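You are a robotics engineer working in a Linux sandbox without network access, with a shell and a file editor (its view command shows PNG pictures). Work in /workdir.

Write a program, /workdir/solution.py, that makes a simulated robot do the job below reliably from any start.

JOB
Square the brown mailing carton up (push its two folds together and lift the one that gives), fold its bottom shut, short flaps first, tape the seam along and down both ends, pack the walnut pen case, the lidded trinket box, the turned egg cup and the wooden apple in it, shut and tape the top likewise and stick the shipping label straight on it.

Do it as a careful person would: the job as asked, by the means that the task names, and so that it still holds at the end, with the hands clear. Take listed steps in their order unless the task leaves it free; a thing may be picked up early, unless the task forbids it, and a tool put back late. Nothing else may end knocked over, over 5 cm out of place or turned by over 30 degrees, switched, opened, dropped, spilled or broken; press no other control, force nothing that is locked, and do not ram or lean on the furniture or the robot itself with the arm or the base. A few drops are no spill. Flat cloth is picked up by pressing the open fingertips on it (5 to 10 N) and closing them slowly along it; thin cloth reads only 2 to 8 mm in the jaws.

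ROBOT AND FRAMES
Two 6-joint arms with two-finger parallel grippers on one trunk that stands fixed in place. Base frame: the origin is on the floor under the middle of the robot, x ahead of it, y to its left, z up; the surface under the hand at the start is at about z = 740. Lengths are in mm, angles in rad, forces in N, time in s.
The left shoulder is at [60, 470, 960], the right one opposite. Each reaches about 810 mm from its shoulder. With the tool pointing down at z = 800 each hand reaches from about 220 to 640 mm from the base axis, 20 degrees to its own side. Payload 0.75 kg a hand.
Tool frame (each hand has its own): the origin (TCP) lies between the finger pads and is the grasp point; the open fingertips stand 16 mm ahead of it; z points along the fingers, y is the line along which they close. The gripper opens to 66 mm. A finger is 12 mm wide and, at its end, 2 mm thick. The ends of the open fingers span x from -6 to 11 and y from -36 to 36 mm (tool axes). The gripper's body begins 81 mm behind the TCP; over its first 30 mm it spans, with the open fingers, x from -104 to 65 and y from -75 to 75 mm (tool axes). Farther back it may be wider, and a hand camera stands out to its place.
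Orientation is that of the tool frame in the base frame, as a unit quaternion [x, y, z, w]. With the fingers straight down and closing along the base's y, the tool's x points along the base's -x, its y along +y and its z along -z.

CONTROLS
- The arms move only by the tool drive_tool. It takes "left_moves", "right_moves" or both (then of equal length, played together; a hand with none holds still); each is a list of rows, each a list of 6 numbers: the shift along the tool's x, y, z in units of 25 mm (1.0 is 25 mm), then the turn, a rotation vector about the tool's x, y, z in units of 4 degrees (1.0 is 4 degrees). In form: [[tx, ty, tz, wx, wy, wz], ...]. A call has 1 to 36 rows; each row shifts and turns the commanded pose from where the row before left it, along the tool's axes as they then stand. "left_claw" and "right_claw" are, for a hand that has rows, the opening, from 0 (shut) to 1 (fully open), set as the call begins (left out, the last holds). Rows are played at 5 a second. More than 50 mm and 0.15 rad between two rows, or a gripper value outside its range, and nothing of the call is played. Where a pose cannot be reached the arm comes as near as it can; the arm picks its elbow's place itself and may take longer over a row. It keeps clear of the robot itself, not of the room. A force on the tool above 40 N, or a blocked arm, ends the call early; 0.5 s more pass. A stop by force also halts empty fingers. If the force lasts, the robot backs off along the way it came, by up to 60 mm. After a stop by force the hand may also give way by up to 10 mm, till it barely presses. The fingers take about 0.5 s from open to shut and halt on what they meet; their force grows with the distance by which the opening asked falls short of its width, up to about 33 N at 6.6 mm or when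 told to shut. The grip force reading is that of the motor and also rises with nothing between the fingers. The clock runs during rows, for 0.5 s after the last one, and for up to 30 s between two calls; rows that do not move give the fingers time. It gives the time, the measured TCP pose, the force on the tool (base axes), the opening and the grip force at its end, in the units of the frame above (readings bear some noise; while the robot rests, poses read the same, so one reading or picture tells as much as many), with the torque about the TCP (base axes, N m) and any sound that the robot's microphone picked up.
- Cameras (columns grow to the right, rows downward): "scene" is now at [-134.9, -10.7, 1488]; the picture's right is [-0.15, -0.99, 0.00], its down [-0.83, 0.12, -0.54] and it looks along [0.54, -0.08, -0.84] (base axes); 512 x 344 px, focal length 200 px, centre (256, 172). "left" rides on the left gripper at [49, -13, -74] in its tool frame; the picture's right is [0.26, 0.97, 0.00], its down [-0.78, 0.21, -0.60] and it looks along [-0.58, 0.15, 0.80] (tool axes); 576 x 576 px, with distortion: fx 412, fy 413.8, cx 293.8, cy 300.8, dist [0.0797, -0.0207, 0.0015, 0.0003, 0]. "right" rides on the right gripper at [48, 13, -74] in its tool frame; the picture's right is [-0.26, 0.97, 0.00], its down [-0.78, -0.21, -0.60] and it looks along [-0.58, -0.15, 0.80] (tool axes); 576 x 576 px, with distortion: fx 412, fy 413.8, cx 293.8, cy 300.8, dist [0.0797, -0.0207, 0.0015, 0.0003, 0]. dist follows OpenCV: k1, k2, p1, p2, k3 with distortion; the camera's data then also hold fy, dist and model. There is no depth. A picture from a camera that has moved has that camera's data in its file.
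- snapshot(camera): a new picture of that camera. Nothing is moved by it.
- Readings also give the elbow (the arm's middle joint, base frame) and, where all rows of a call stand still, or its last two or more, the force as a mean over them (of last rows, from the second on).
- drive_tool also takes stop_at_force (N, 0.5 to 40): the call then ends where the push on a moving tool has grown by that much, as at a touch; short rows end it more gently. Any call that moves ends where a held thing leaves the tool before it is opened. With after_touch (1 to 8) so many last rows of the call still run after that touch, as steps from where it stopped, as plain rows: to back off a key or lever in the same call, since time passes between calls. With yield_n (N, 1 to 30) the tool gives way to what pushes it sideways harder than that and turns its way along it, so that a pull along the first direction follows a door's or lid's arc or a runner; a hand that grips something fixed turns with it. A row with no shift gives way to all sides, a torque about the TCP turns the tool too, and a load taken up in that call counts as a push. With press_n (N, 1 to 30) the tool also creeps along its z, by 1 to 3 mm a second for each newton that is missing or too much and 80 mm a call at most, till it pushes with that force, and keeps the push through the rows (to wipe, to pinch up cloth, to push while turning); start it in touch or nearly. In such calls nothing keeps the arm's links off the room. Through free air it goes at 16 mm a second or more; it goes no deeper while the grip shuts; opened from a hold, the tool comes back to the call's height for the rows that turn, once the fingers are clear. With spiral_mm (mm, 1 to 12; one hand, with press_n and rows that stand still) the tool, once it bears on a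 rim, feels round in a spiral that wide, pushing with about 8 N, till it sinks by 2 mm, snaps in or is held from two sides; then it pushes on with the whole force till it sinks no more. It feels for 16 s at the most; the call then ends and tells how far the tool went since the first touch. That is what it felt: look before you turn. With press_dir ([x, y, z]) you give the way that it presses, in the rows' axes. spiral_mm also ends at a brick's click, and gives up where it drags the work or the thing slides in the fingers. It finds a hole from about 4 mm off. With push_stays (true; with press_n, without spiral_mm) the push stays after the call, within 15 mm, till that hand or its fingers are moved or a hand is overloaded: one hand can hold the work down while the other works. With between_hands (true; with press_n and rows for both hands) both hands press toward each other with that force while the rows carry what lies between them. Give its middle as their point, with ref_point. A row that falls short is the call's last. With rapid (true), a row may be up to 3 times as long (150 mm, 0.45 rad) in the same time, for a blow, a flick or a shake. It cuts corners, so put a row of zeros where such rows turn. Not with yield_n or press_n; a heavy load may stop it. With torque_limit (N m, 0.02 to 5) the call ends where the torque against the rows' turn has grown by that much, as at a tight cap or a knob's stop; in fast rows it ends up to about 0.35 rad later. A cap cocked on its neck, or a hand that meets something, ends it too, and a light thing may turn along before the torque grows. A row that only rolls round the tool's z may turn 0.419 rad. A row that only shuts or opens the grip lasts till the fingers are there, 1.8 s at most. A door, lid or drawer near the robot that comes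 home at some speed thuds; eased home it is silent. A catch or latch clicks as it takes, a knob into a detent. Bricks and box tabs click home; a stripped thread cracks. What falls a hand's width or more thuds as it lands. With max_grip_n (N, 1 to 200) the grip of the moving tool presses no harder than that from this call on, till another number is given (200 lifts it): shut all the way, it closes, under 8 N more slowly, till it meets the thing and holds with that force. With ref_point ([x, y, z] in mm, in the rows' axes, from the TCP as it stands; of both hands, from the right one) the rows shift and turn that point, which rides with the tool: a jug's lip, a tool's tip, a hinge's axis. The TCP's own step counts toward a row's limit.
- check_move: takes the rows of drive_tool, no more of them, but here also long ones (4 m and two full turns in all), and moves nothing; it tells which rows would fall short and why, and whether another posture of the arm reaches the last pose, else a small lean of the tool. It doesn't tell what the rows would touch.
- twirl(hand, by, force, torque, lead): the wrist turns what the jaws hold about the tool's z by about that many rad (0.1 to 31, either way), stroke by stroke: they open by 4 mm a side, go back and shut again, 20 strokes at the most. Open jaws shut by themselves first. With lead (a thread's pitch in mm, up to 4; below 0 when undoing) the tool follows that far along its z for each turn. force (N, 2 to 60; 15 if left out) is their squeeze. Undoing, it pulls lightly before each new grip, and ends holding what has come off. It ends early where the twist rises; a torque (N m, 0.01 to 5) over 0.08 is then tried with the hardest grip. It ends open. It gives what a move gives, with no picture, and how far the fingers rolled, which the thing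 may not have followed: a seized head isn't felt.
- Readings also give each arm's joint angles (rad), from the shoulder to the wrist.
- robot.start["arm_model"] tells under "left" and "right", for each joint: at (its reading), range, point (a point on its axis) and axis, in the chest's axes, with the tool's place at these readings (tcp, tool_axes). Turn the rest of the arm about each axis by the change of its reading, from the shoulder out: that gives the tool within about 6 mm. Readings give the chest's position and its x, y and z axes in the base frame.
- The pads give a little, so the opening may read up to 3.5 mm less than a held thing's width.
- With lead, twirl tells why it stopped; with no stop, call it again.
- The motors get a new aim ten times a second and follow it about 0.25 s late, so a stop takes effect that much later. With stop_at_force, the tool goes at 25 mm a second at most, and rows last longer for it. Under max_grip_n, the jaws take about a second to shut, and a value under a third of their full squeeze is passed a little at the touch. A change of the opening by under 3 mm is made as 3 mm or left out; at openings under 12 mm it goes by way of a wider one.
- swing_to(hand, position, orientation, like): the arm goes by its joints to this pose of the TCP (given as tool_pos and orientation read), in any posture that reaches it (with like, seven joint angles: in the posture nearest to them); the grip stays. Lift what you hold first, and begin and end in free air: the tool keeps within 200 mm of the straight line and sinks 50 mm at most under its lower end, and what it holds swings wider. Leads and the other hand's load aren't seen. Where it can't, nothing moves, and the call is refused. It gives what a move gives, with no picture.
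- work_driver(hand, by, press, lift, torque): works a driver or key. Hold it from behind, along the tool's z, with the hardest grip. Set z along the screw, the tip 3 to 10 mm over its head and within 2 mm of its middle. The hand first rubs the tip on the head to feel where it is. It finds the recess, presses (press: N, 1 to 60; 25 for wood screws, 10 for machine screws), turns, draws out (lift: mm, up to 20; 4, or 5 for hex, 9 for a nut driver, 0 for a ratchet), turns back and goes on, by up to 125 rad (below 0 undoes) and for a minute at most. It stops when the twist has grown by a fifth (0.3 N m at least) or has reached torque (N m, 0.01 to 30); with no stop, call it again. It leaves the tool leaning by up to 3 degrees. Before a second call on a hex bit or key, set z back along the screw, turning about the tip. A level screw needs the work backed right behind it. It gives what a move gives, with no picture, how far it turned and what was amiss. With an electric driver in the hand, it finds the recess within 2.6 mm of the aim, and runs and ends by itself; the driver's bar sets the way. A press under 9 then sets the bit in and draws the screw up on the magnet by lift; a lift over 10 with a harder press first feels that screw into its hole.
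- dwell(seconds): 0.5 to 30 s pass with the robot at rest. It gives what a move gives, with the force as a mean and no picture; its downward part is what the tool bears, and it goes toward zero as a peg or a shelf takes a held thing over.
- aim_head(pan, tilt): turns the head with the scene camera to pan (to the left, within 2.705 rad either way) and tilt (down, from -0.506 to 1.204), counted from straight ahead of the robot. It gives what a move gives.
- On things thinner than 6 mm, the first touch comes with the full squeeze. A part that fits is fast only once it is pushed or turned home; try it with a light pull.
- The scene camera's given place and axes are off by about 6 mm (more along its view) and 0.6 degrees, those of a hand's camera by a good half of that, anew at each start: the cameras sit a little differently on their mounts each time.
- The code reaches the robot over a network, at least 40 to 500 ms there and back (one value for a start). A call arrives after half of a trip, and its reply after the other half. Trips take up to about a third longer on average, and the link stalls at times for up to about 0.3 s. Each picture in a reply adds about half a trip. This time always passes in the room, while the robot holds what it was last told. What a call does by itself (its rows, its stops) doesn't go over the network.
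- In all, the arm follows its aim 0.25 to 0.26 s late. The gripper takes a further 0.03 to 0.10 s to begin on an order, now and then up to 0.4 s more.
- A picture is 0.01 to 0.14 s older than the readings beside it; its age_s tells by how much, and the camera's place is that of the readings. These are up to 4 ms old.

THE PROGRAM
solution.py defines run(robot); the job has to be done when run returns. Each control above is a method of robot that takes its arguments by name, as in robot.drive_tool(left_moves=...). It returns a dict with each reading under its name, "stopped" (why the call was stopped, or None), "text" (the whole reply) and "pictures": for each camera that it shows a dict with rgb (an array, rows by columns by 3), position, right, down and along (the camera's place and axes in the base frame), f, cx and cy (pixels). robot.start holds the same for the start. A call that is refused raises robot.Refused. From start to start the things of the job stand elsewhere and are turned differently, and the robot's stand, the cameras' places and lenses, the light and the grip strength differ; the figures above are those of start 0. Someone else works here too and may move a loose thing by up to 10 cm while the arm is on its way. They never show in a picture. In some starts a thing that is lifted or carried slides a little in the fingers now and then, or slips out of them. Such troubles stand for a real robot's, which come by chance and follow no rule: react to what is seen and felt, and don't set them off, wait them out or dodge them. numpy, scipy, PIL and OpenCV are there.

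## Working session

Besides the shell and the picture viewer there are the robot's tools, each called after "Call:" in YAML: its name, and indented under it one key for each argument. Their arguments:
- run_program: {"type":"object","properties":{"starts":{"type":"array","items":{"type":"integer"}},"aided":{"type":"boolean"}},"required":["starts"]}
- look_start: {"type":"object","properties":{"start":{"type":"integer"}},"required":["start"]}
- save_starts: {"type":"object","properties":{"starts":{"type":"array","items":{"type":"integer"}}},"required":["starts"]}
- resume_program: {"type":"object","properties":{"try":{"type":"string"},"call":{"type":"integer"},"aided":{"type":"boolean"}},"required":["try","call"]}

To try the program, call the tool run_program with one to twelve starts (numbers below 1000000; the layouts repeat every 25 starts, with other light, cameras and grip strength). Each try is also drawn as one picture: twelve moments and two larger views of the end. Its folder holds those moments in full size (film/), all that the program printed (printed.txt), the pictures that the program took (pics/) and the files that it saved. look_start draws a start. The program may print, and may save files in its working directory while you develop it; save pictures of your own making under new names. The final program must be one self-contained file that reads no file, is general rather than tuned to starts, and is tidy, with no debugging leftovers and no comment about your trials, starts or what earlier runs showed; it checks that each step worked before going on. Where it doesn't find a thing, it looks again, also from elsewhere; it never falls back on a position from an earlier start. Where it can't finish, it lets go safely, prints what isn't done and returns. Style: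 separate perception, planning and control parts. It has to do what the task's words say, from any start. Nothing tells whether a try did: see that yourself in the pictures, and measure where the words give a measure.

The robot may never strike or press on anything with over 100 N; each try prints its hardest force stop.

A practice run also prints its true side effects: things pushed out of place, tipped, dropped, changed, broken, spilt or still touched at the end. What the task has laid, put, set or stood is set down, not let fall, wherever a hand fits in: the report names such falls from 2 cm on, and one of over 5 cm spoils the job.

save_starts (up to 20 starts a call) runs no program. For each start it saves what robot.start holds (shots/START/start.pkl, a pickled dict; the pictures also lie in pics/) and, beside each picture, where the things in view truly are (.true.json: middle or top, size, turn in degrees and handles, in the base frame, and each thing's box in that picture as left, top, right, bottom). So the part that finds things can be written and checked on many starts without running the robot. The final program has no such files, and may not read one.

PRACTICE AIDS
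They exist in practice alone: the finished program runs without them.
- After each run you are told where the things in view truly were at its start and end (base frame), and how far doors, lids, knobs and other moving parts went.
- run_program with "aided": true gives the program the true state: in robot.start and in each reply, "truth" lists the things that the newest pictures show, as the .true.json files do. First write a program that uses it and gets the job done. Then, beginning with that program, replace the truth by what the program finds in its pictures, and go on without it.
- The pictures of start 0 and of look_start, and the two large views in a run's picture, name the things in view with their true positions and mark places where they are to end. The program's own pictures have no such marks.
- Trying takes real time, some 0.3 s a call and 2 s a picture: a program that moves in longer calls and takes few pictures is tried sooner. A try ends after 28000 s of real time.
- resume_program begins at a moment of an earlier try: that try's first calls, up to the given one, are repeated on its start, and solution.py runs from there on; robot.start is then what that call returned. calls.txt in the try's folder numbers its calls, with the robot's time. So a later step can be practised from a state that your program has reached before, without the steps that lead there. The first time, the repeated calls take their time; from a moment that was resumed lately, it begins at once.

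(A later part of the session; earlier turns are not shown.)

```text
truly, parts that move: brown mailing carton front top flap turns from 90 (shut) to 0 (open) degrees: 0 at the start, -114.9 to 90.3 on the way, 90.2 at the end; brown mailing carton left top flap turns from 90 (shut) to 0 (open) degrees: 0 at the start, 0 to 104.3 on the way, 89.9 at the end; brown mailing carton left wall turns from 90 (shut) to 0 (open) degrees: 2 at the start, 2 to 135 on the way, 90.5 at the end; brown mailing carton back top flap turns from 90 (shut) to 0 (open) degrees: 0 at the start, -122.3 to 90.4 on the way, 90.2 at the end; brown mailing carton back wall turns from 90 (shut) to 0 (open) degrees: 178 at the start, 45 to 178 on the way, 89.5 at the end; brown mailing carton left bottom flap turns from 90 (shut) to 0 (open) degrees: 0 at the start, 0 to 96.8 on the way, 89.7 at the end; brown mailing carton front bottom flap turns from 90 (shut) to 0 (open) degrees: 0 at the start, -2.4 to 90.3 on the way, 90 at the end; brown mailing carton back bottom flap turns from 90 (shut) to 0 (open) degrees: 0 at the start, -1.5 to 90.3 on the way, 90.1 at the end
Trouble with the step 'make room': a hand is held up.
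failed at call 106
Trouble with the step 'pack the trinket box': a move was stopped (stopped in row 25 (right hand): the held thing left the tool; the commanded pose is now the measured one).
failed at call 678
Trouble with the step 'tape the top': a move was stopped (stopped in row 19 (right hand): the held thing left the tool; the commanded pose is now the measured one).
failed at call 981
ended at call 1197

start 169: the program ran to its end; ended at 1209 s after 718 calls; force stops 0; side effects: none; picture: runs/092_start169/film.png
truly, at the start (base frame, mm): brown mailing carton middle [468.0, -26.0, 742.0], turned -82.0 degrees; walnut pen case middle [675.0, -151.0, 753.0], turned -90.0 degrees; brown mailing carton inside top [424.0, -32.0, 813.0], turned -82.0 degrees; lidded trinket box middle [318.0, 168.0, 761.0], turned 63.0 degrees; turned egg cup middle [423.0, 127.0, 761.0], turned -4.0 degrees; wooden apple middle [432.0, 204.0, 760.0], turned -64.0 degrees; shipping label middle [649.0, 173.0, 815.0], turned -88.0 degrees; brown mailing carton back bottom flap middle [401.0, -177.0, 751.0], turned to 0.0 degrees (shut 90.0, open 0.0); brown mailing carton front bottom flap middle [383.0, -38.0, 742.0], turned to 0.0 degrees (shut 90.0, open 0.0); brown mailing carton left bottom flap middle [382.0, -3.0, 748.0], turned to 0.0 degrees (shut 90.0, open 0.0); brown mailing carton back wall middle [487.0, -165.0, 751.0], turned to 178.0 degrees (shut 90.0, open 0.0); brown mailing carton left wall middle [464.0, 8.0, 748.0], turned to 2.0 degrees (shut 90.0, open 0.0); label feeder middle [682.0, 174.0, 777.0], turned -88.0 degrees; brown mailing carton left top flap middle [545.0, 19.0, 748.0], turned to 0.0 degrees (shut 90.0, open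 0.0); brown mailing carton back top flap middle [573.0, -154.0, 751.0], turned to 0.0 degrees (shut 90.0, open 0.0); brown mailing carton front top flap middle [554.0, -15.0, 742.0], turned to 0.0 degrees (shut 90.0, open 0.0)
truly, at the end (base frame, mm): brown mailing carton middle [412.0, -32.0, 792.0], turned -36.0 degrees; walnut pen case middle [624.0, -138.0, 753.0], turned -149.0 degrees; brown mailing carton inside top [369.0, -90.0, 748.0], turned -36.0 degrees; lidded trinket box middle [346.0, -501.0, 761.0], turned 48.0 degrees; turned egg cup middle [465.0, -530.0, 761.0], turned 146.0 degrees; wooden apple middle [627.0, -352.0, 760.0], turned 164.0 degrees; shipping label middle [649.0, 173.0, 815.0], turned -88.0 degrees; brown mailing carton back top flap middle [313.0, -164.0, 872.0], turned to -35.6 degrees (shut 90.0, open 0.0)
truly, parts that move: brown mailing carton back bottom flap turns from 90 (shut) to 0 (open) degrees: 0 at the start, 0 to 90.3 on the way, 90.1 at the end; brown mailing carton front bottom flap turns from 90 (shut) to 0 (open) degrees: 0 at the start, 0 to 90.3 on the way, 90.1 at the end; brown mailing carton left bottom flap turns from 90 (shut) to 0 (open) degrees: 0 at the start, -0.3 to 99.8 on the way, 89.9 at the end; brown mailing carton back wall turns from 90 (shut) to 0 (open) degrees: 178 at the start, 45 to 178 on the way, 89.6 at the end; brown mailing carton left wall turns from 90 (shut) to 0 (open) degrees: 2 at the start, 2 to 135 on the way, 90.4 at the end; brown mailing carton left top flap turns from 90 (shut) to 0 (open) degrees: 0 at the start, 0 to 0 on the way, -0 at the end; brown mailing carton back top flap turns from 90 (shut) to 0 (open) degrees: 0 at the start, -66.2 to 2.6 on the way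, -35.6 at the end; brown mailing carton front top flap turns from 90 (shut) to 0 (open) degrees: 0 at the start, -62.7 to 3.4 on the way, -36.2 at the end
Trouble with the step 'spread the flaps': the flaps don't stay spread.
failed at call 673
Trouble with the step 'spread the flaps': there is no room or reach to spread the flaps.
failed at call 679
Trouble with the step 'spread the flaps': there is no room or reach to spread the flaps.
failed at call 685
Trouble with the step 'spread the flaps': there is no room or reach to spread the flaps.
failed at call 691
Trouble with the step 'spread the flaps': there is no room or reach to spread the flaps.
failed at call 697
Trouble with the step 'spread the flaps': there is no room or reach to spread the flaps.
failed at call 703
Trouble with the step 'spread the flaps': there is no room or reach to spread the flaps.
failed at call 709
Trouble with the step 'spread the flaps': there is no room or reach to spread the flaps.
failed at call 715
Not done from spread the flaps call 718

start 170: the program ran to its end; ended at 2602 s after 1428 calls; force stops 0; side effects: none; picture: runs/092_start170/film.png
truly, at the start (base frame, mm): walnut pen case middle [635.0, -234.0, 753.0], turned 50.0 degrees; brown mailing carton inside top [360.0, -150.0, 813.0], turned -90.0 degrees; lidded trinket box middle [581.0, -46.0, 761.0], turned -99.0 degrees; turned egg cup middle [515.0, 40.0, 761.0], turned 63.0 degrees; wooden apple middle [346.0, 152.0, 760.0], turned 65.0 degrees; shipping label middle [598.0, 80.0, 815.0], turned -90.0 degrees; brown mailing carton back top flap middle [491.0, -290.0, 751.0], turned to 0.0 degrees (shut 90.0, open 0.0); brown mailing carton back wall middle [405.0, -290.0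, 751.0], turned to 178.0 degrees (shut 90.0, open 0.0); brown mailing carton back bottom flap middle [319.0, -290.0, 751.0], turned to 0.0 degrees (shut 90.0, open 0.0); brown mailing carton front top flap middle [491.0, -150.0, 742.0], turned to 0.0 degrees (shut 90.0, open 0.0); brown mailing carton left top flap middle [487.0, -115.0, 748.0], turned to 0.0 degrees (shut 90.0, open 0.0); brown mailing carton left wall middle [405.0, -115.0, 748.0], turned to 2.0 degrees (shut 90.0, open 0.0); brown mailing carton front bottom flap middle [319.0, -150.0, 742.0], turned to 0.0 degrees (shut 90.0, open 0.0); red tape gun middle [434.0, -526.0, 769.0], turned 10.0 degrees; brown mailing carton left bottom flap middle [323.0, -115.0, 748.0], turned to 0.0 degrees (shut 90.0, open 0.0); vane hub middle [650.0, 565.0, 753.0], turned -90.0 degrees
truly, at the end (base frame, mm): brown mailing carton middle [440.0, -34.0, 792.0], turned -44.0 degrees; shipping label middle [414.0, -63.0, 845.0], turned -133.0 degrees; red tape gun middle [445.0, -528.0, 769.0], turned 9.0 degrees
truly, parts that move: brown mailing carton back top flap turns from 90 (shut) to 0 (open) degrees: 0 at the start, -117.3 to 90.3 on the way, 90.1 at the end; brown mailing carton back wall turns from 90 (shut) to 0 (open) degrees: 178 at the start, 45 to 178 on the way, 90.1 at the end; brown mailing carton back bottom flap turns from 90 (shut) to 0 (open) degrees: 0 at the start, -0.4 to 90.3 on the way, 90 at the end; brown mailing carton front top flap turns from 90 (shut) to 0 (open) degrees: 0 at the start, -120.8 to 90.3 on the way, 90.1 at the end; brown mailing carton left top flap turns from 90 (shut) to 0 (open) degrees: 0 at the start, -0.5 to 97.6 on the way, 89.8 at the end; brown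 mailing carton left wall turns from 90 (shut) to 0 (open) degrees: 2 at the start, 2 to 135 on the way, 89.9 at the end; brown mailing carton front bottom flap turns from 90 (shut) to 0 (open) degrees: 0 at the start, -2 to 90.3 on the way, 90 at the end; brown mailing carton left bottom flap turns from 90 (shut) to 0 (open) degrees: 0 at the start, 0 to 99.6 on the way, 89.7 at the end
Trouble with the step 'tape the bottom': the tape isn't on all of the seam.
failed at call 455
Trouble with the step 'pack the pen case': the pen case has been moved.
failed at call 763
Trouble with the step 'tape the top': the tape isn't on all of the seam.
failed at call 1164
ended at call 1428

start 171: the program ran to its end; ended at 2151 s after 1317 calls; force stops 0; side effects: none; picture: runs/092_start171/film.png
truly, at the start (base frame, mm): brown mailing carton middle [389.0, -126.0, 742.0], turned -97.0 degrees; walnut pen case middle [647.0, -152.0, 753.0], turned 98.0 degrees; brown mailing carton inside top [345.0, -120.0, 813.0], turned -97.0 degrees; lidded trinket box middle [571.0, -29.0, 761.0], turned 96.0 degrees; turned egg cup middle [447.0, 32.0, 761.0], turned 132.0 degrees; wooden apple middle [311.0, 122.0, 760.0], turned -156.0 degrees; shipping label middle [643.0, 98.0, 815.0], turned -105.0 degrees; brown mailing carton back wall middle [371.0, -265.0, 751.0], turned to 178.0 degrees (shut 90.0, open 0.0); brown mailing carton back top flap middle [457.0, -276.0, 751.0], turned to 0.0 degrees (shut 90.0, open 0.0); brown mailing carton back bottom flap middle [285.0, -254.0, 751.0], turned to 0.0 degrees (shut 90.0, open 0.0); brown mailing carton left bottom flap middle [311.0, -81.0, 748.0], turned to 0.0 degrees (shut 90.0, open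 0.0); brown mailing carton left wall middle [393.0, -91.0, 748.0], turned to 2.0 degrees (shut 90.0, open 0.0); brown mailing carton front top flap middle [474.0, -137.0, 742.0], turned to 0.0 degrees (shut 90.0, open 0.0); brown mailing carton front bottom flap middle [303.0, -115.0, 742.0], turned to 0.0 degrees (shut 90.0, open 0.0); brown mailing carton left top flap middle [475.0, -101.0, 748.0], turned to 0.0 degrees (shut 90.0, open 0.0); red tape gun middle [522.0, -499.0, 769.0], turned 9.0 degrees
truly, at the end (base frame, mm): brown mailing carton middle [327.0, -126.0, 792.0], turned 132.0 degrees; shipping label middle [407.0, -56.0, 845.0], turned -137.0 degrees
truly, parts that move: brown mailing carton back wall turns from 90 (shut) to 0 (open) degrees: 178 at the start, 45 to 178 on the way, 90.2 at the end; brown mailing carton back top flap turns from 90 (shut) to 0 (open) degrees: 0 at the start, -114.7 to 90.3 on the way, 90.2 at the end; brown mailing carton back bottom flap turns from 90 (shut) to 0 (open) degrees: 0 at the start, -0.2 to 90.3 on the way, 89.9 at the end; brown mailing carton left bottom flap turns from 90 (shut) to 0 (open) degrees: 0 at the start, 0 to 98.7 on the way, 89.7 at the end; brown mailing carton left wall turns from 90 (shut) to 0 (open) degrees: 2 at the start, 2 to 135 on the way, 89.8 at the end; brown mailing carton front top flap turns from 90 (shut) to 0 (open) degrees: 0 at the start, -133.6 to 90.3 on the way, 90.2 at the end; brown mailing carton front bottom flap turns from 90 (shut) to 0 (open) degrees: 0 at the start, -1 to 90.3 on the way, 90 at the end; brown mailing carton left top flap turns from 90 (shut) to 0 (open) degrees: 0 at the start, -0.5 to 98.6 on the way, 89.9 at the end
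Trouble with the step 'make room': a move was stopped (stopped in row 3 (right hand): the held thing left the tool; the commanded pose is now the measured one).
failed at call 166
Trouble with the step 'tape the bottom': the tape isn't on all of the seam.
failed at call 497
Trouble with the step 'tape the bottom': the roller doesn't run along the seam.
failed at call 670
ended at call 1317

start 172: the program ran to its end; ended at 2471 s after 1156 calls; force stops 0; side effects: none; picture: runs/092_start172/film.png
truly, at the start (base frame, mm): brown mailing carton middle [319.0, -112.0, 742.0], turned -89.0 degrees; walnut pen case middle [560.0, -150.0, 753.0], turned -64.0 degrees; brown mailing carton inside top [274.0, -113.0, 813.0], turned -89.0 degrees; lidded trinket box middle [290.0, 137.0, 761.0], turned -1.0 degrees; turned egg cup middle [313.0, 62.0, 761.0], turned 44.0 degrees; wooden apple middle [529.0, -15.0, 760.0], turned 80.0 degrees; shipping label middle [458.0, 116.0, 815.0], turned -59.0 degrees; brown mailing carton back top flap middle [408.0, -250.0, 751.0], turned to 0.0 degrees (shut 90.0, open 0.0); brown mailing carton back wall middle [322.0, -252.0, 751.0], turned to 178.0 degrees (shut 90.0, open 0.0); label feeder middle [486.0, 133.0, 777.0], turned -59.0 degrees; brown mailing carton back bottom flap middle [235.0, -254.0, 751.0], turned to 0.0 degrees (shut 90.0, open 0.0); brown mailing carton front top flap middle [405.0, -110.0, 742.0], turned to 0.0 degrees (shut 90.0, open 0.0); red tape gun middle [411.0, -436.0, 769.0], turned 21.0 degrees; brown mailing carton left top flap middle [400.0, -75.0, 748.0], turned to 0.0 degrees (shut 90.0, open 0.0); brown mailing carton left wall middle [318.0, -77.0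, 748.0], turned to 2.0 degrees (shut 90.0, open 0.0); brown mailing carton left bottom flap middle [236.0, -79.0, 748.0], turned to 0.0 degrees (shut 90.0, open 0.0)
truly, at the end (base frame, mm): brown mailing carton middle [441.0, -32.0, 792.0], turned -48.0 degrees; walnut pen case middle [375.0, -83.0, 760.0], turned 132.0 degrees; brown mailing carton inside top [388.0, -80.0, 748.0], turned -48.0 degrees; lidded trinket box middle [583.0, -510.0, 761.0], turned 160.0 degrees; turned egg cup middle [211.0, -565.0, 761.0], turned -110.0 degrees; wooden apple middle [582.0, -436.0, 760.0], turned -40.0 degrees; shipping label middle [458.0, 116.0, 815.0], turned -59.0 degrees
truly, parts that move: brown mailing carton back top flap turns from 90 (shut) to 0 (open) degrees: 0 at the start, -120.9 to 5.7 on the way, -64.3 at the end; brown mailing carton back wall turns from 90 (shut) to 0 (open) degrees: 178 at the start, 45 to 178 on the way, 88.5 at the end; brown mailing carton back bottom flap turns from 90 (shut) to 0 (open) degrees: 0 at the start, -0.7 to 90.3 on the way, 90.1 at the end; brown mailing carton front top flap turns from 90 (shut) to 0 (open) degrees: 0 at the start, -105.7 to 4.6 on the way, -55.3 at the end; brown mailing carton left top flap turns from 90 (shut) to 0 (open) degrees: 0 at the start, 0 to 0 on the way, -0 at the end; brown mailing carton left wall turns from 90 (shut) to 0 (open) degrees: 2 at the start, 2 to 135 on the way, 91.5 at the end; brown mailing carton left bottom flap turns from 90 (shut) to 0 (open) degrees: 0 at the start, 0 to 98.1 on the way, 89.8 at the end; brown mailing carton front bottom flap turns from 90 (shut) to 0 (open) degrees: 0 at the start, -1.9 to 90.3 on the way, 90.1 at the end
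Trouble with the step 'pack the trinket box': the egg cup isn't to be seen.
failed at call 680
Trouble with the step 'pack the trinket box': the egg cup isn't to be seen.
failed at call 748
Trouble with the step 'pack the trinket box': the egg cup isn't to be seen.
failed at call 815
Trouble with the step 'pack the trinket box': the egg cup isn't to be seen.
failed at call 883
Trouble with the step 'pack the trinket box': the egg cup isn't to be seen.
failed at call 950
Trouble with the step 'pack the trinket box': the egg cup isn't to be seen.
failed at call 1017
Trouble with the step 'pack the trinket box': the egg cup isn't to be seen.
failed at call 1082
Trouble with the step 'pack the trinket box': the egg cup isn't to be seen.
failed at call 1148
Not done from pack the trinket box call 1156

start 173: the program ran to its end; ended at 2142 s after 1299 calls; force stops 0; side effects: none; picture: runs/092_start173/film.png
truly, at the start (base frame, mm): brown mailing carton middle [400.0, -140.0, 742.0], turned -101.0 degrees; walnut pen case middle [620.0, -290.0, 753.0], turned -16.0 degrees; brown mailing carton inside top [356.0, -131.0, 813.0], turned -101.0 degrees; lidded trinket box middle [632.0, -124.0, 761.0], turned -3.0 degrees; turned egg cup middle [409.0, 117.0, 761.0], turned -37.0 degrees; wooden apple middle [458.0, 30.0, 760.0], turned -166.0 degrees; shipping label middle [586.0, 14.0, 815.0], turned -82.0 degrees; brown mailing carton back wall middle [373.0, -277.0, 751.0], turned to 178.0 degrees (shut 90.0, open 0.0); brown mailing carton back bottom flap middle [288.0, -260.0, 751.0], turned to 0.0 degrees (shut 90.0, open 0.0); brown mailing carton back top flap middle [457.0, -294.0, 751.0], turned to 0.0 degrees (shut 90.0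, open 0.0); brown mailing carton front bottom flap middle [315.0, -123.0, 742.0], turned to 0.0 degrees (shut 90.0, open 0.0); brown mailing carton left wall middle [406.0, -105.0, 748.0], turned to 2.0 degrees (shut 90.0, open 0.0); brown mailing carton left bottom flap middle [326.0, -89.0, 748.0], turned to 0.0 degrees (shut 90.0, open 0.0); brown mailing carton front top flap middle [484.0, -156.0, 742.0], turned to 0.0 degrees (shut 90.0, open 0.0); brown mailing carton left top flap middle [487.0, -121.0, 748.0], turned to 0.0 degrees (shut 90.0, open 0.0); red tape gun middle [434.0, -484.0, 769.0], turned 6.0 degrees
truly, at the end (base frame, mm): brown mailing carton middle [434.0, -26.0, 792.0], turned -48.0 degrees; shipping label middle [408.0, -51.0, 845.0], turned -136.0 degrees; red tape gun middle [439.0, -488.0, 769.0], turned 7.0 degrees
truly, parts that move: brown mailing carton back wall turns from 90 (shut) to 0 (open) degrees: 178 at the start, 45 to 178 on the way, 89.9 at the end; brown mailing carton back bottom flap turns from 90 (shut) to 0 (open) degrees: 0 at the start, -1.1 to 90.3 on the way, 90 at the end; brown mailing carton back top flap turns from 90 (shut) to 0 (open) degrees: 0 at the start, -125.6 to 90.3 on the way, 90.2 at the end; brown mailing carton front bottom flap turns from 90 (shut) to 0 (open) degrees: 0 at the start, -3 to 90.3 on the way, 90 at the end; brown mailing carton left wall turns from 90 (shut) to 0 (open) degrees: 2 at the start, 2 to 135 on the way, 90.1 at the end; brown mailing carton left bottom flap turns from 90 (shut) to 0 (open) degrees: 0 at the start, -0.2 to 100.1 on the way, 89.7 at the end; brown mailing carton front top flap turns from 90 (shut) to 0 (open) degrees: 0 at the start, -114.7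 to 90.3 on the way, 90.3 at the end; brown mailing carton left top flap turns from 90 (shut) to 0 (open) degrees: 0 at the start, -0.6 to 102.2 on the way, 89.9 at the end
Trouble with the step 'square the carton up': neither fold gives.
failed at call 219
Trouble with the step 'square the carton up': neither fold gives.
failed at call 309
Trouble with the step 'square the carton up': neither fold gives.
failed at call 396
Trouble with the step 'square the carton up': neither fold gives.
failed at call 456
ended at call 1299
```

```bash
cd /workdir && ls && wc -l src/* && cat tools/go.sh tools/build.sh && ls runs | tail -30 && df -h . | tail -1
```

```text
__pycache__
ex
pics
runs
shots
solution.py
src
start0
tmp
tools
   117 src/10_geometry.py
   110 src/20_arm.py
   187 src/25_things.py
   212 src/30_camera.py
   118 src/32_calibration.py
   200 src/34_finding.py
    95 src/40_paths.py
   181 src/42_routes.py
   200 src/44_poses.py
   453 src/46_planner.py
   262 src/50_control.py
   215 src/60_cell.py
   242 src/62_handling.py
   297 src/64_carton.py
   258 src/66_taping.py
   135 src/70_job.py
  3282 total
#!/bin/sh
# tools/go.sh "python for DEV" : builds solution.py with the harness
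cd /workdir; cat src/*.py ex/dev.py > solution.py; echo "DEV.update($1)" >> solution.py; [ -n "$2" ] && cat $2 >> solution.py; python3 -m py_compile solution.py
#!/bin/sh
# tools/build.sh [experiment]  -> solution.py
cd /workdir
if [ -n "$1" ]; then cat src/*.py ex/dev.py "$@" > solution.py; else cat src/*.py > solution.py; fi
python3 -m py_compile solution.py
085_start148
086_start131
087_start131
088_start131
089_start131
090_start131
091_start150
091_start151
091_start152
091_start153
091_start154
091_start155
091_start156
091_start157
091_start158
091_start159
091_start160
091_start161
092_start162
092_start163
092_start164
092_start165
092_start166
092_start167
092_start168
092_start169
092_start170
092_start171
092_start172
092_start173
/dev/vda        252G  6.9G   75G   9% /
```

```bash
cd /workdir && cat src/60_cell.py
```

```text
# ======================================================================================
# The job: keeping track of the scene and getting about in it
# ======================================================================================


class Cell:
    """The robot, and what it knows of the table and the things on it."""

    def __init__(self, robot):
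        self.body = Body(robot)
        self.eyes = Eyes(self.body)
        self.left, self.right = self.body.left, self.body.right
        self.fixtures, self.table, self.rear = STAND + [UNSEEN], None, np.inf
        self.gun_home = self.gun_place = None    # where the tape gun lay at first, and where it is kept
        self.things, self.packed = {}, {}        # poses on the table, and in the carton's frame
        self.fallen = set()                      # the items that have slipped out of the fingers
        self.carton = self.label = None          # label: its pose once it is on the carton

    def planner(self, without=()):
        return Planner(self.left.arm, self.right.arm, self.fixtures + blocks_of(self.things, without))

    def carton_blocks(self, carton=None):
        """The carton's blocks, and those of what is in it."""
        carton = carton or self.carton
        if carton is None:
            return []
        return carton.blocks() + [part.placed(carton.pose) for part in blocks_of(self.packed)]

    # ---- getting about

    def other(self, hand):
        return self.left if hand is self.right else self.right

    def go(self, hand, q, gap=None):
        """Takes a hand to joint angles q, clear of everything, and opens it to gap."""
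        room = Room([TABLE_TOP] + self.fixtures + blocks_of(self.things) + self.carton_blocks(),
                    self.other(hand).balls(self.other(hand).carried))
        balls = hand_balls(hand.gap if gap is None else gap, hand.carried)
        self.body.travel(hand, plan_route(hand.arm, balls, hand.q, q, room, hand.held), gap=gap)

    def begin(self, way):
        """Takes a hand to the start of its way, and returns that hand."""
        hand = self.body.hands[way.arm.name]
        self.go(hand, way.start, None if hand.held else way.gap)
        self.body.settle(hand, within=3)
        return hand

    def alone(self, way):
        """As begin, with the other hand out of the way."""
        self.park(self.other(self.body.hands[way.arm.name]))
        return self.begin(way)

    def free_hands(self):
        return [hand for hand in (self.left, self.right) if not hand.held and not hand.push.any()]

    def parked(self):
        return [hand for hand in (self.left, self.right) if np.abs(hand.q - PARKED[hand.name]).max() < 0.2]

    def park(self, *hands):
        """Takes the given hands, or both, out of the way, unless they hold or press something."""
        for hand in hands or (self.left, self.right):
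            if hand in self.free_hands() and hand not in self.parked():
                self.go(hand, PARKED[hand.name])
                if hand.gap < 45:
                    self.body.claw(FULL_GAP, hand)

    # ---- seeing

    def calibrate(self):
        """Finds the flat carton and measures the cameras and the arms against it."""
        body, eyes, arms = self.body, self.eyes, {name: hand.arm for name, hand in self.body.hands.items()}
        body.follow({hand: joint_path(hand.arm, [hand.q, PARKED[name]]) for name, hand in body.hands.items()},
                    dict.fromkeys(body.hands.values(), FULL_GAP))
        for pan, tilt in ((-0.25, 0.9), (-0.6, 0.9), (0.2, 0.9)):
            body.aim_head(pan, tilt)
            flat = find_on_table(eyes.view(), {"card": list(FLAT_BOXES)}, np.pi, facing=-SQUARE, sure=0.8)
            if flat:
                break
        else:
            raise Failed("the flat carton isn't to be seen")
        outlines, fingertips = [], []
        for name, hand in body.hands.items():
            views, hand.arm.errors = [], np.zeros(12)
            for q in in_turn(hand.q, calibration_postures(hand.arm, flat(FLAT_MIDDLE))):
                self.go(hand, q)
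                views.append(eyes.view(hand))
            self.park(hand)
            eyes.gains[name] = colour_gains(views, flat)
            for view in views:
                view.balance(eyes.gains[name])
            outlines += filter(None, [lock_on(view, flat(FLAT_BOXES), ON_TABLE) or lock_on(view, flat(FLAT_BOXES), ON_FLOOR)
                                      for view in views])
            fingertips.append(Fingertips(views))
        if min(sum(outline.view.hand == name for outline in outlines) for name in HANDS) < 4:
            raise Failed("the hands' cameras don't show the flat carton well")
        flat, misses = calibrate(arms, outlines, fingertips, flat)
        if max(misses[:len(outlines)]) > 2.5:
            raise Failed("the pictures of the flat carton don't agree")
        body.aim_head(-0.25, 0.9)
        eyes.head_error = Pose()
        head = eyes.view()
        eyes.gains["scene"] = colour_gains([head], flat)
        head.balance(eyes.gains["scene"])
        eyes.head_error = head_error(head, flat)
        self.carton, self.table = lying_carton(flat, FLAT_LEAN), find_table(head)

    def solids(self, without=()):
        """What may hide a thing or be taken for it: the carton and the other things."""
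        carton = [] if self.carton is None or "carton" in without else list(self.carton.boxes())
        held = {hand.held[0]: hand.pose @ hand.held[1] for hand in (self.left, self.right) if hand.held}
        return carton + [points for name, pose in {**self.things, **held}.items() if name not in without
                         for solids in placed_looks(THINGS[name].looks, pose).values() for points in solids]

    def sight(self, name, view, anywhere=False):
        """Notes where the view shows a thing, near its known place or anywhere. False if nowhere."""
        thing, guess = THINGS[name], None if anywhere else self.things[name]
        pose = find_on_table(view, thing.looks, thing.symmetry, guess and on_table(*guess.p[:2], guess.yaw), self.solids([name]))
        if not pose and name in self.fallen:
            pose = find_on_card(view, thing, guess, self.solids([name, "carton"]))
            pose = pose if pose and self.carton.covers(pose.p) else None
        if pose is None or name in ITEMS and pose.p[0] > self.rear:    # that would be a drawing on the board
            return False
        self.things[name] = pose
        return True

    def look_at(self, hands, target, distance, directions):
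        """A view of target from the camera of one of the hands, or None if none gets there."""
        way = self.planner().viewing([hand.arm for hand in hands], target, distance, directions, self.carton_blocks())
        busy = [hand for hand in (self.left, self.right) if hand not in self.free_hands()]
        if way and all(ball_gap(way.balls[0], hand.balls(hand.carried)) > 25 for hand in busy):
            return self.eyes.view(self.alone(way))
        return None

    def seek(self, names):
        """Finds things with the head's camera, and failing that with those of the hands."""
        head = self.eyes.view()
        missing = [name for name in list(names) if not (name in self.things and self.sight(name, head))]
        if missing:
            self.park()
            head = self.eyes.view()
            missing = [name for name in missing if not self.sight(name, head, True)]
        known = [self.things[name].p + step for name in missing if name in self.things
                 for step in 90 * np.array([0 * X, Y, -Y, -X, X])]
        for spot in known + [on_table(x, y).p for x in (600, 440, 300) for y in (100, -80, -260, -440, -620)]:
            if missing and cv2.pointPolygonTest(self.table, tuple(spot[:2]), True) > -60:
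                directions = [Z + 0.3 * unit((spot - self.carton.pose.p) * [1, 1, 0]), Z, Z - 0.4 * X, Z - X]
                view = self.look_at(self.free_hands(), spot, 380, directions)
                missing = [name for name in missing if not (view and self.sight(name, view, True))]
        if missing:
            raise Failed(f"the {missing[0]} isn't to be seen")

    def approach(self, name, plan):
        """Takes a hand to the start of the first of the ways that plan() gives for a thing, and
        plans anew by what its camera shows there, or on the way. Returns the hand and the ways, or None."""
        sure = False
        for attempt in range(6):
            ways = plan()
            if not ways:
                return None
            first, before = ways[0], self.things[name]
            if not sure and (attempt % 2 or not faces(first, before(THINGS[name].skin))):
                directions = [Z + k * unit(first.arm.shoulder - before.p) for k in (0.5, 1, 2, 4)]
                first = self.planner().viewing([first.arm], before.p, 270, directions, self.carton_blocks()) or first
            hand = self.alone(first)
            if sure:
                return hand, ways
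            seen = self.sight(name, self.eyes.view(hand))
            sure = seen and self.things[name].apart(before)[0] < 18
            if not seen or not (sure or attempt):
                self.park(hand)
                self.seek([name])
        raise Failed(f"the {name} isn't where it seems to be")

    def close_in(self, hand, name, pose, near):
        """Brings a hand's fingers round a thing. From near before it, it looks whether that is still there,
        and follows it if it is a little off. Along the line of sight, the picture tells little."""
        before = self.things[name]
        self.body.move({hand: pose.backed(near)})
        self.body.settle(hand)
        view = self.eyes.view(hand)
        gone = not self.sight(name, view) and is_gone(view, placed_looks(THINGS[name].looks, before))
        off, line = self.things[name].p - before.p, unit(pose.p - view.pose.p)
        shift = (off - off @ line * line) * [1, 1, 0]
        if gone or np.linalg.norm(shift) > 14 or np.any(np.array(self.things[name].apart(before)) > [32, 7 * DEG]):
            raise Failed(f"the {name} has been moved")
        if np.linalg.norm(shift) > 6:
            pose = pose.shifted(shift)
            self.body.move({hand: pose.backed(near)}, 60)
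        self.body.arrive(hand, pose, 45)

    def has_slid(self, hand, by):
        """Whether what a hand holds is seen to have shifted by that much anywhere; that is noted."""
        name, before = hand.held
        views = [self.eyes.view(each) for each in (None, self.other(hand))]
        now = fit_held(views, THINGS[name].looks, hand.pose, before, self.solids([name])) or before
        slid = np.abs(now(THINGS[name].skin) - before(THINGS[name].skin)).max() > by
        if slid:
            hand.held = name, now
        return slid

    def track(self, *hands, flaps=(), slack=16.0, shapes=()):
        """Notes where the head, the parked hands and the given ones see the carton, and the angles of the given
        flaps. It is looked for within slack of where it should be, then farther off and in other shapes."""
        views = [self.eyes.view(hand) for hand in (None, *hands, *self.parked())]
        others = self.solids(["carton"])
        carton = fit_carton(views, self.carton, others, flaps, slack)
        if carton is None:
            guess = find_carton(views[0], [self.carton, *shapes], others)
            carton = guess and fit_carton(views, guess, others, flaps, slack)
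        if carton is None:
            raise Failed("the carton isn't as it should be")
        self.carton = carton
        return carton
```

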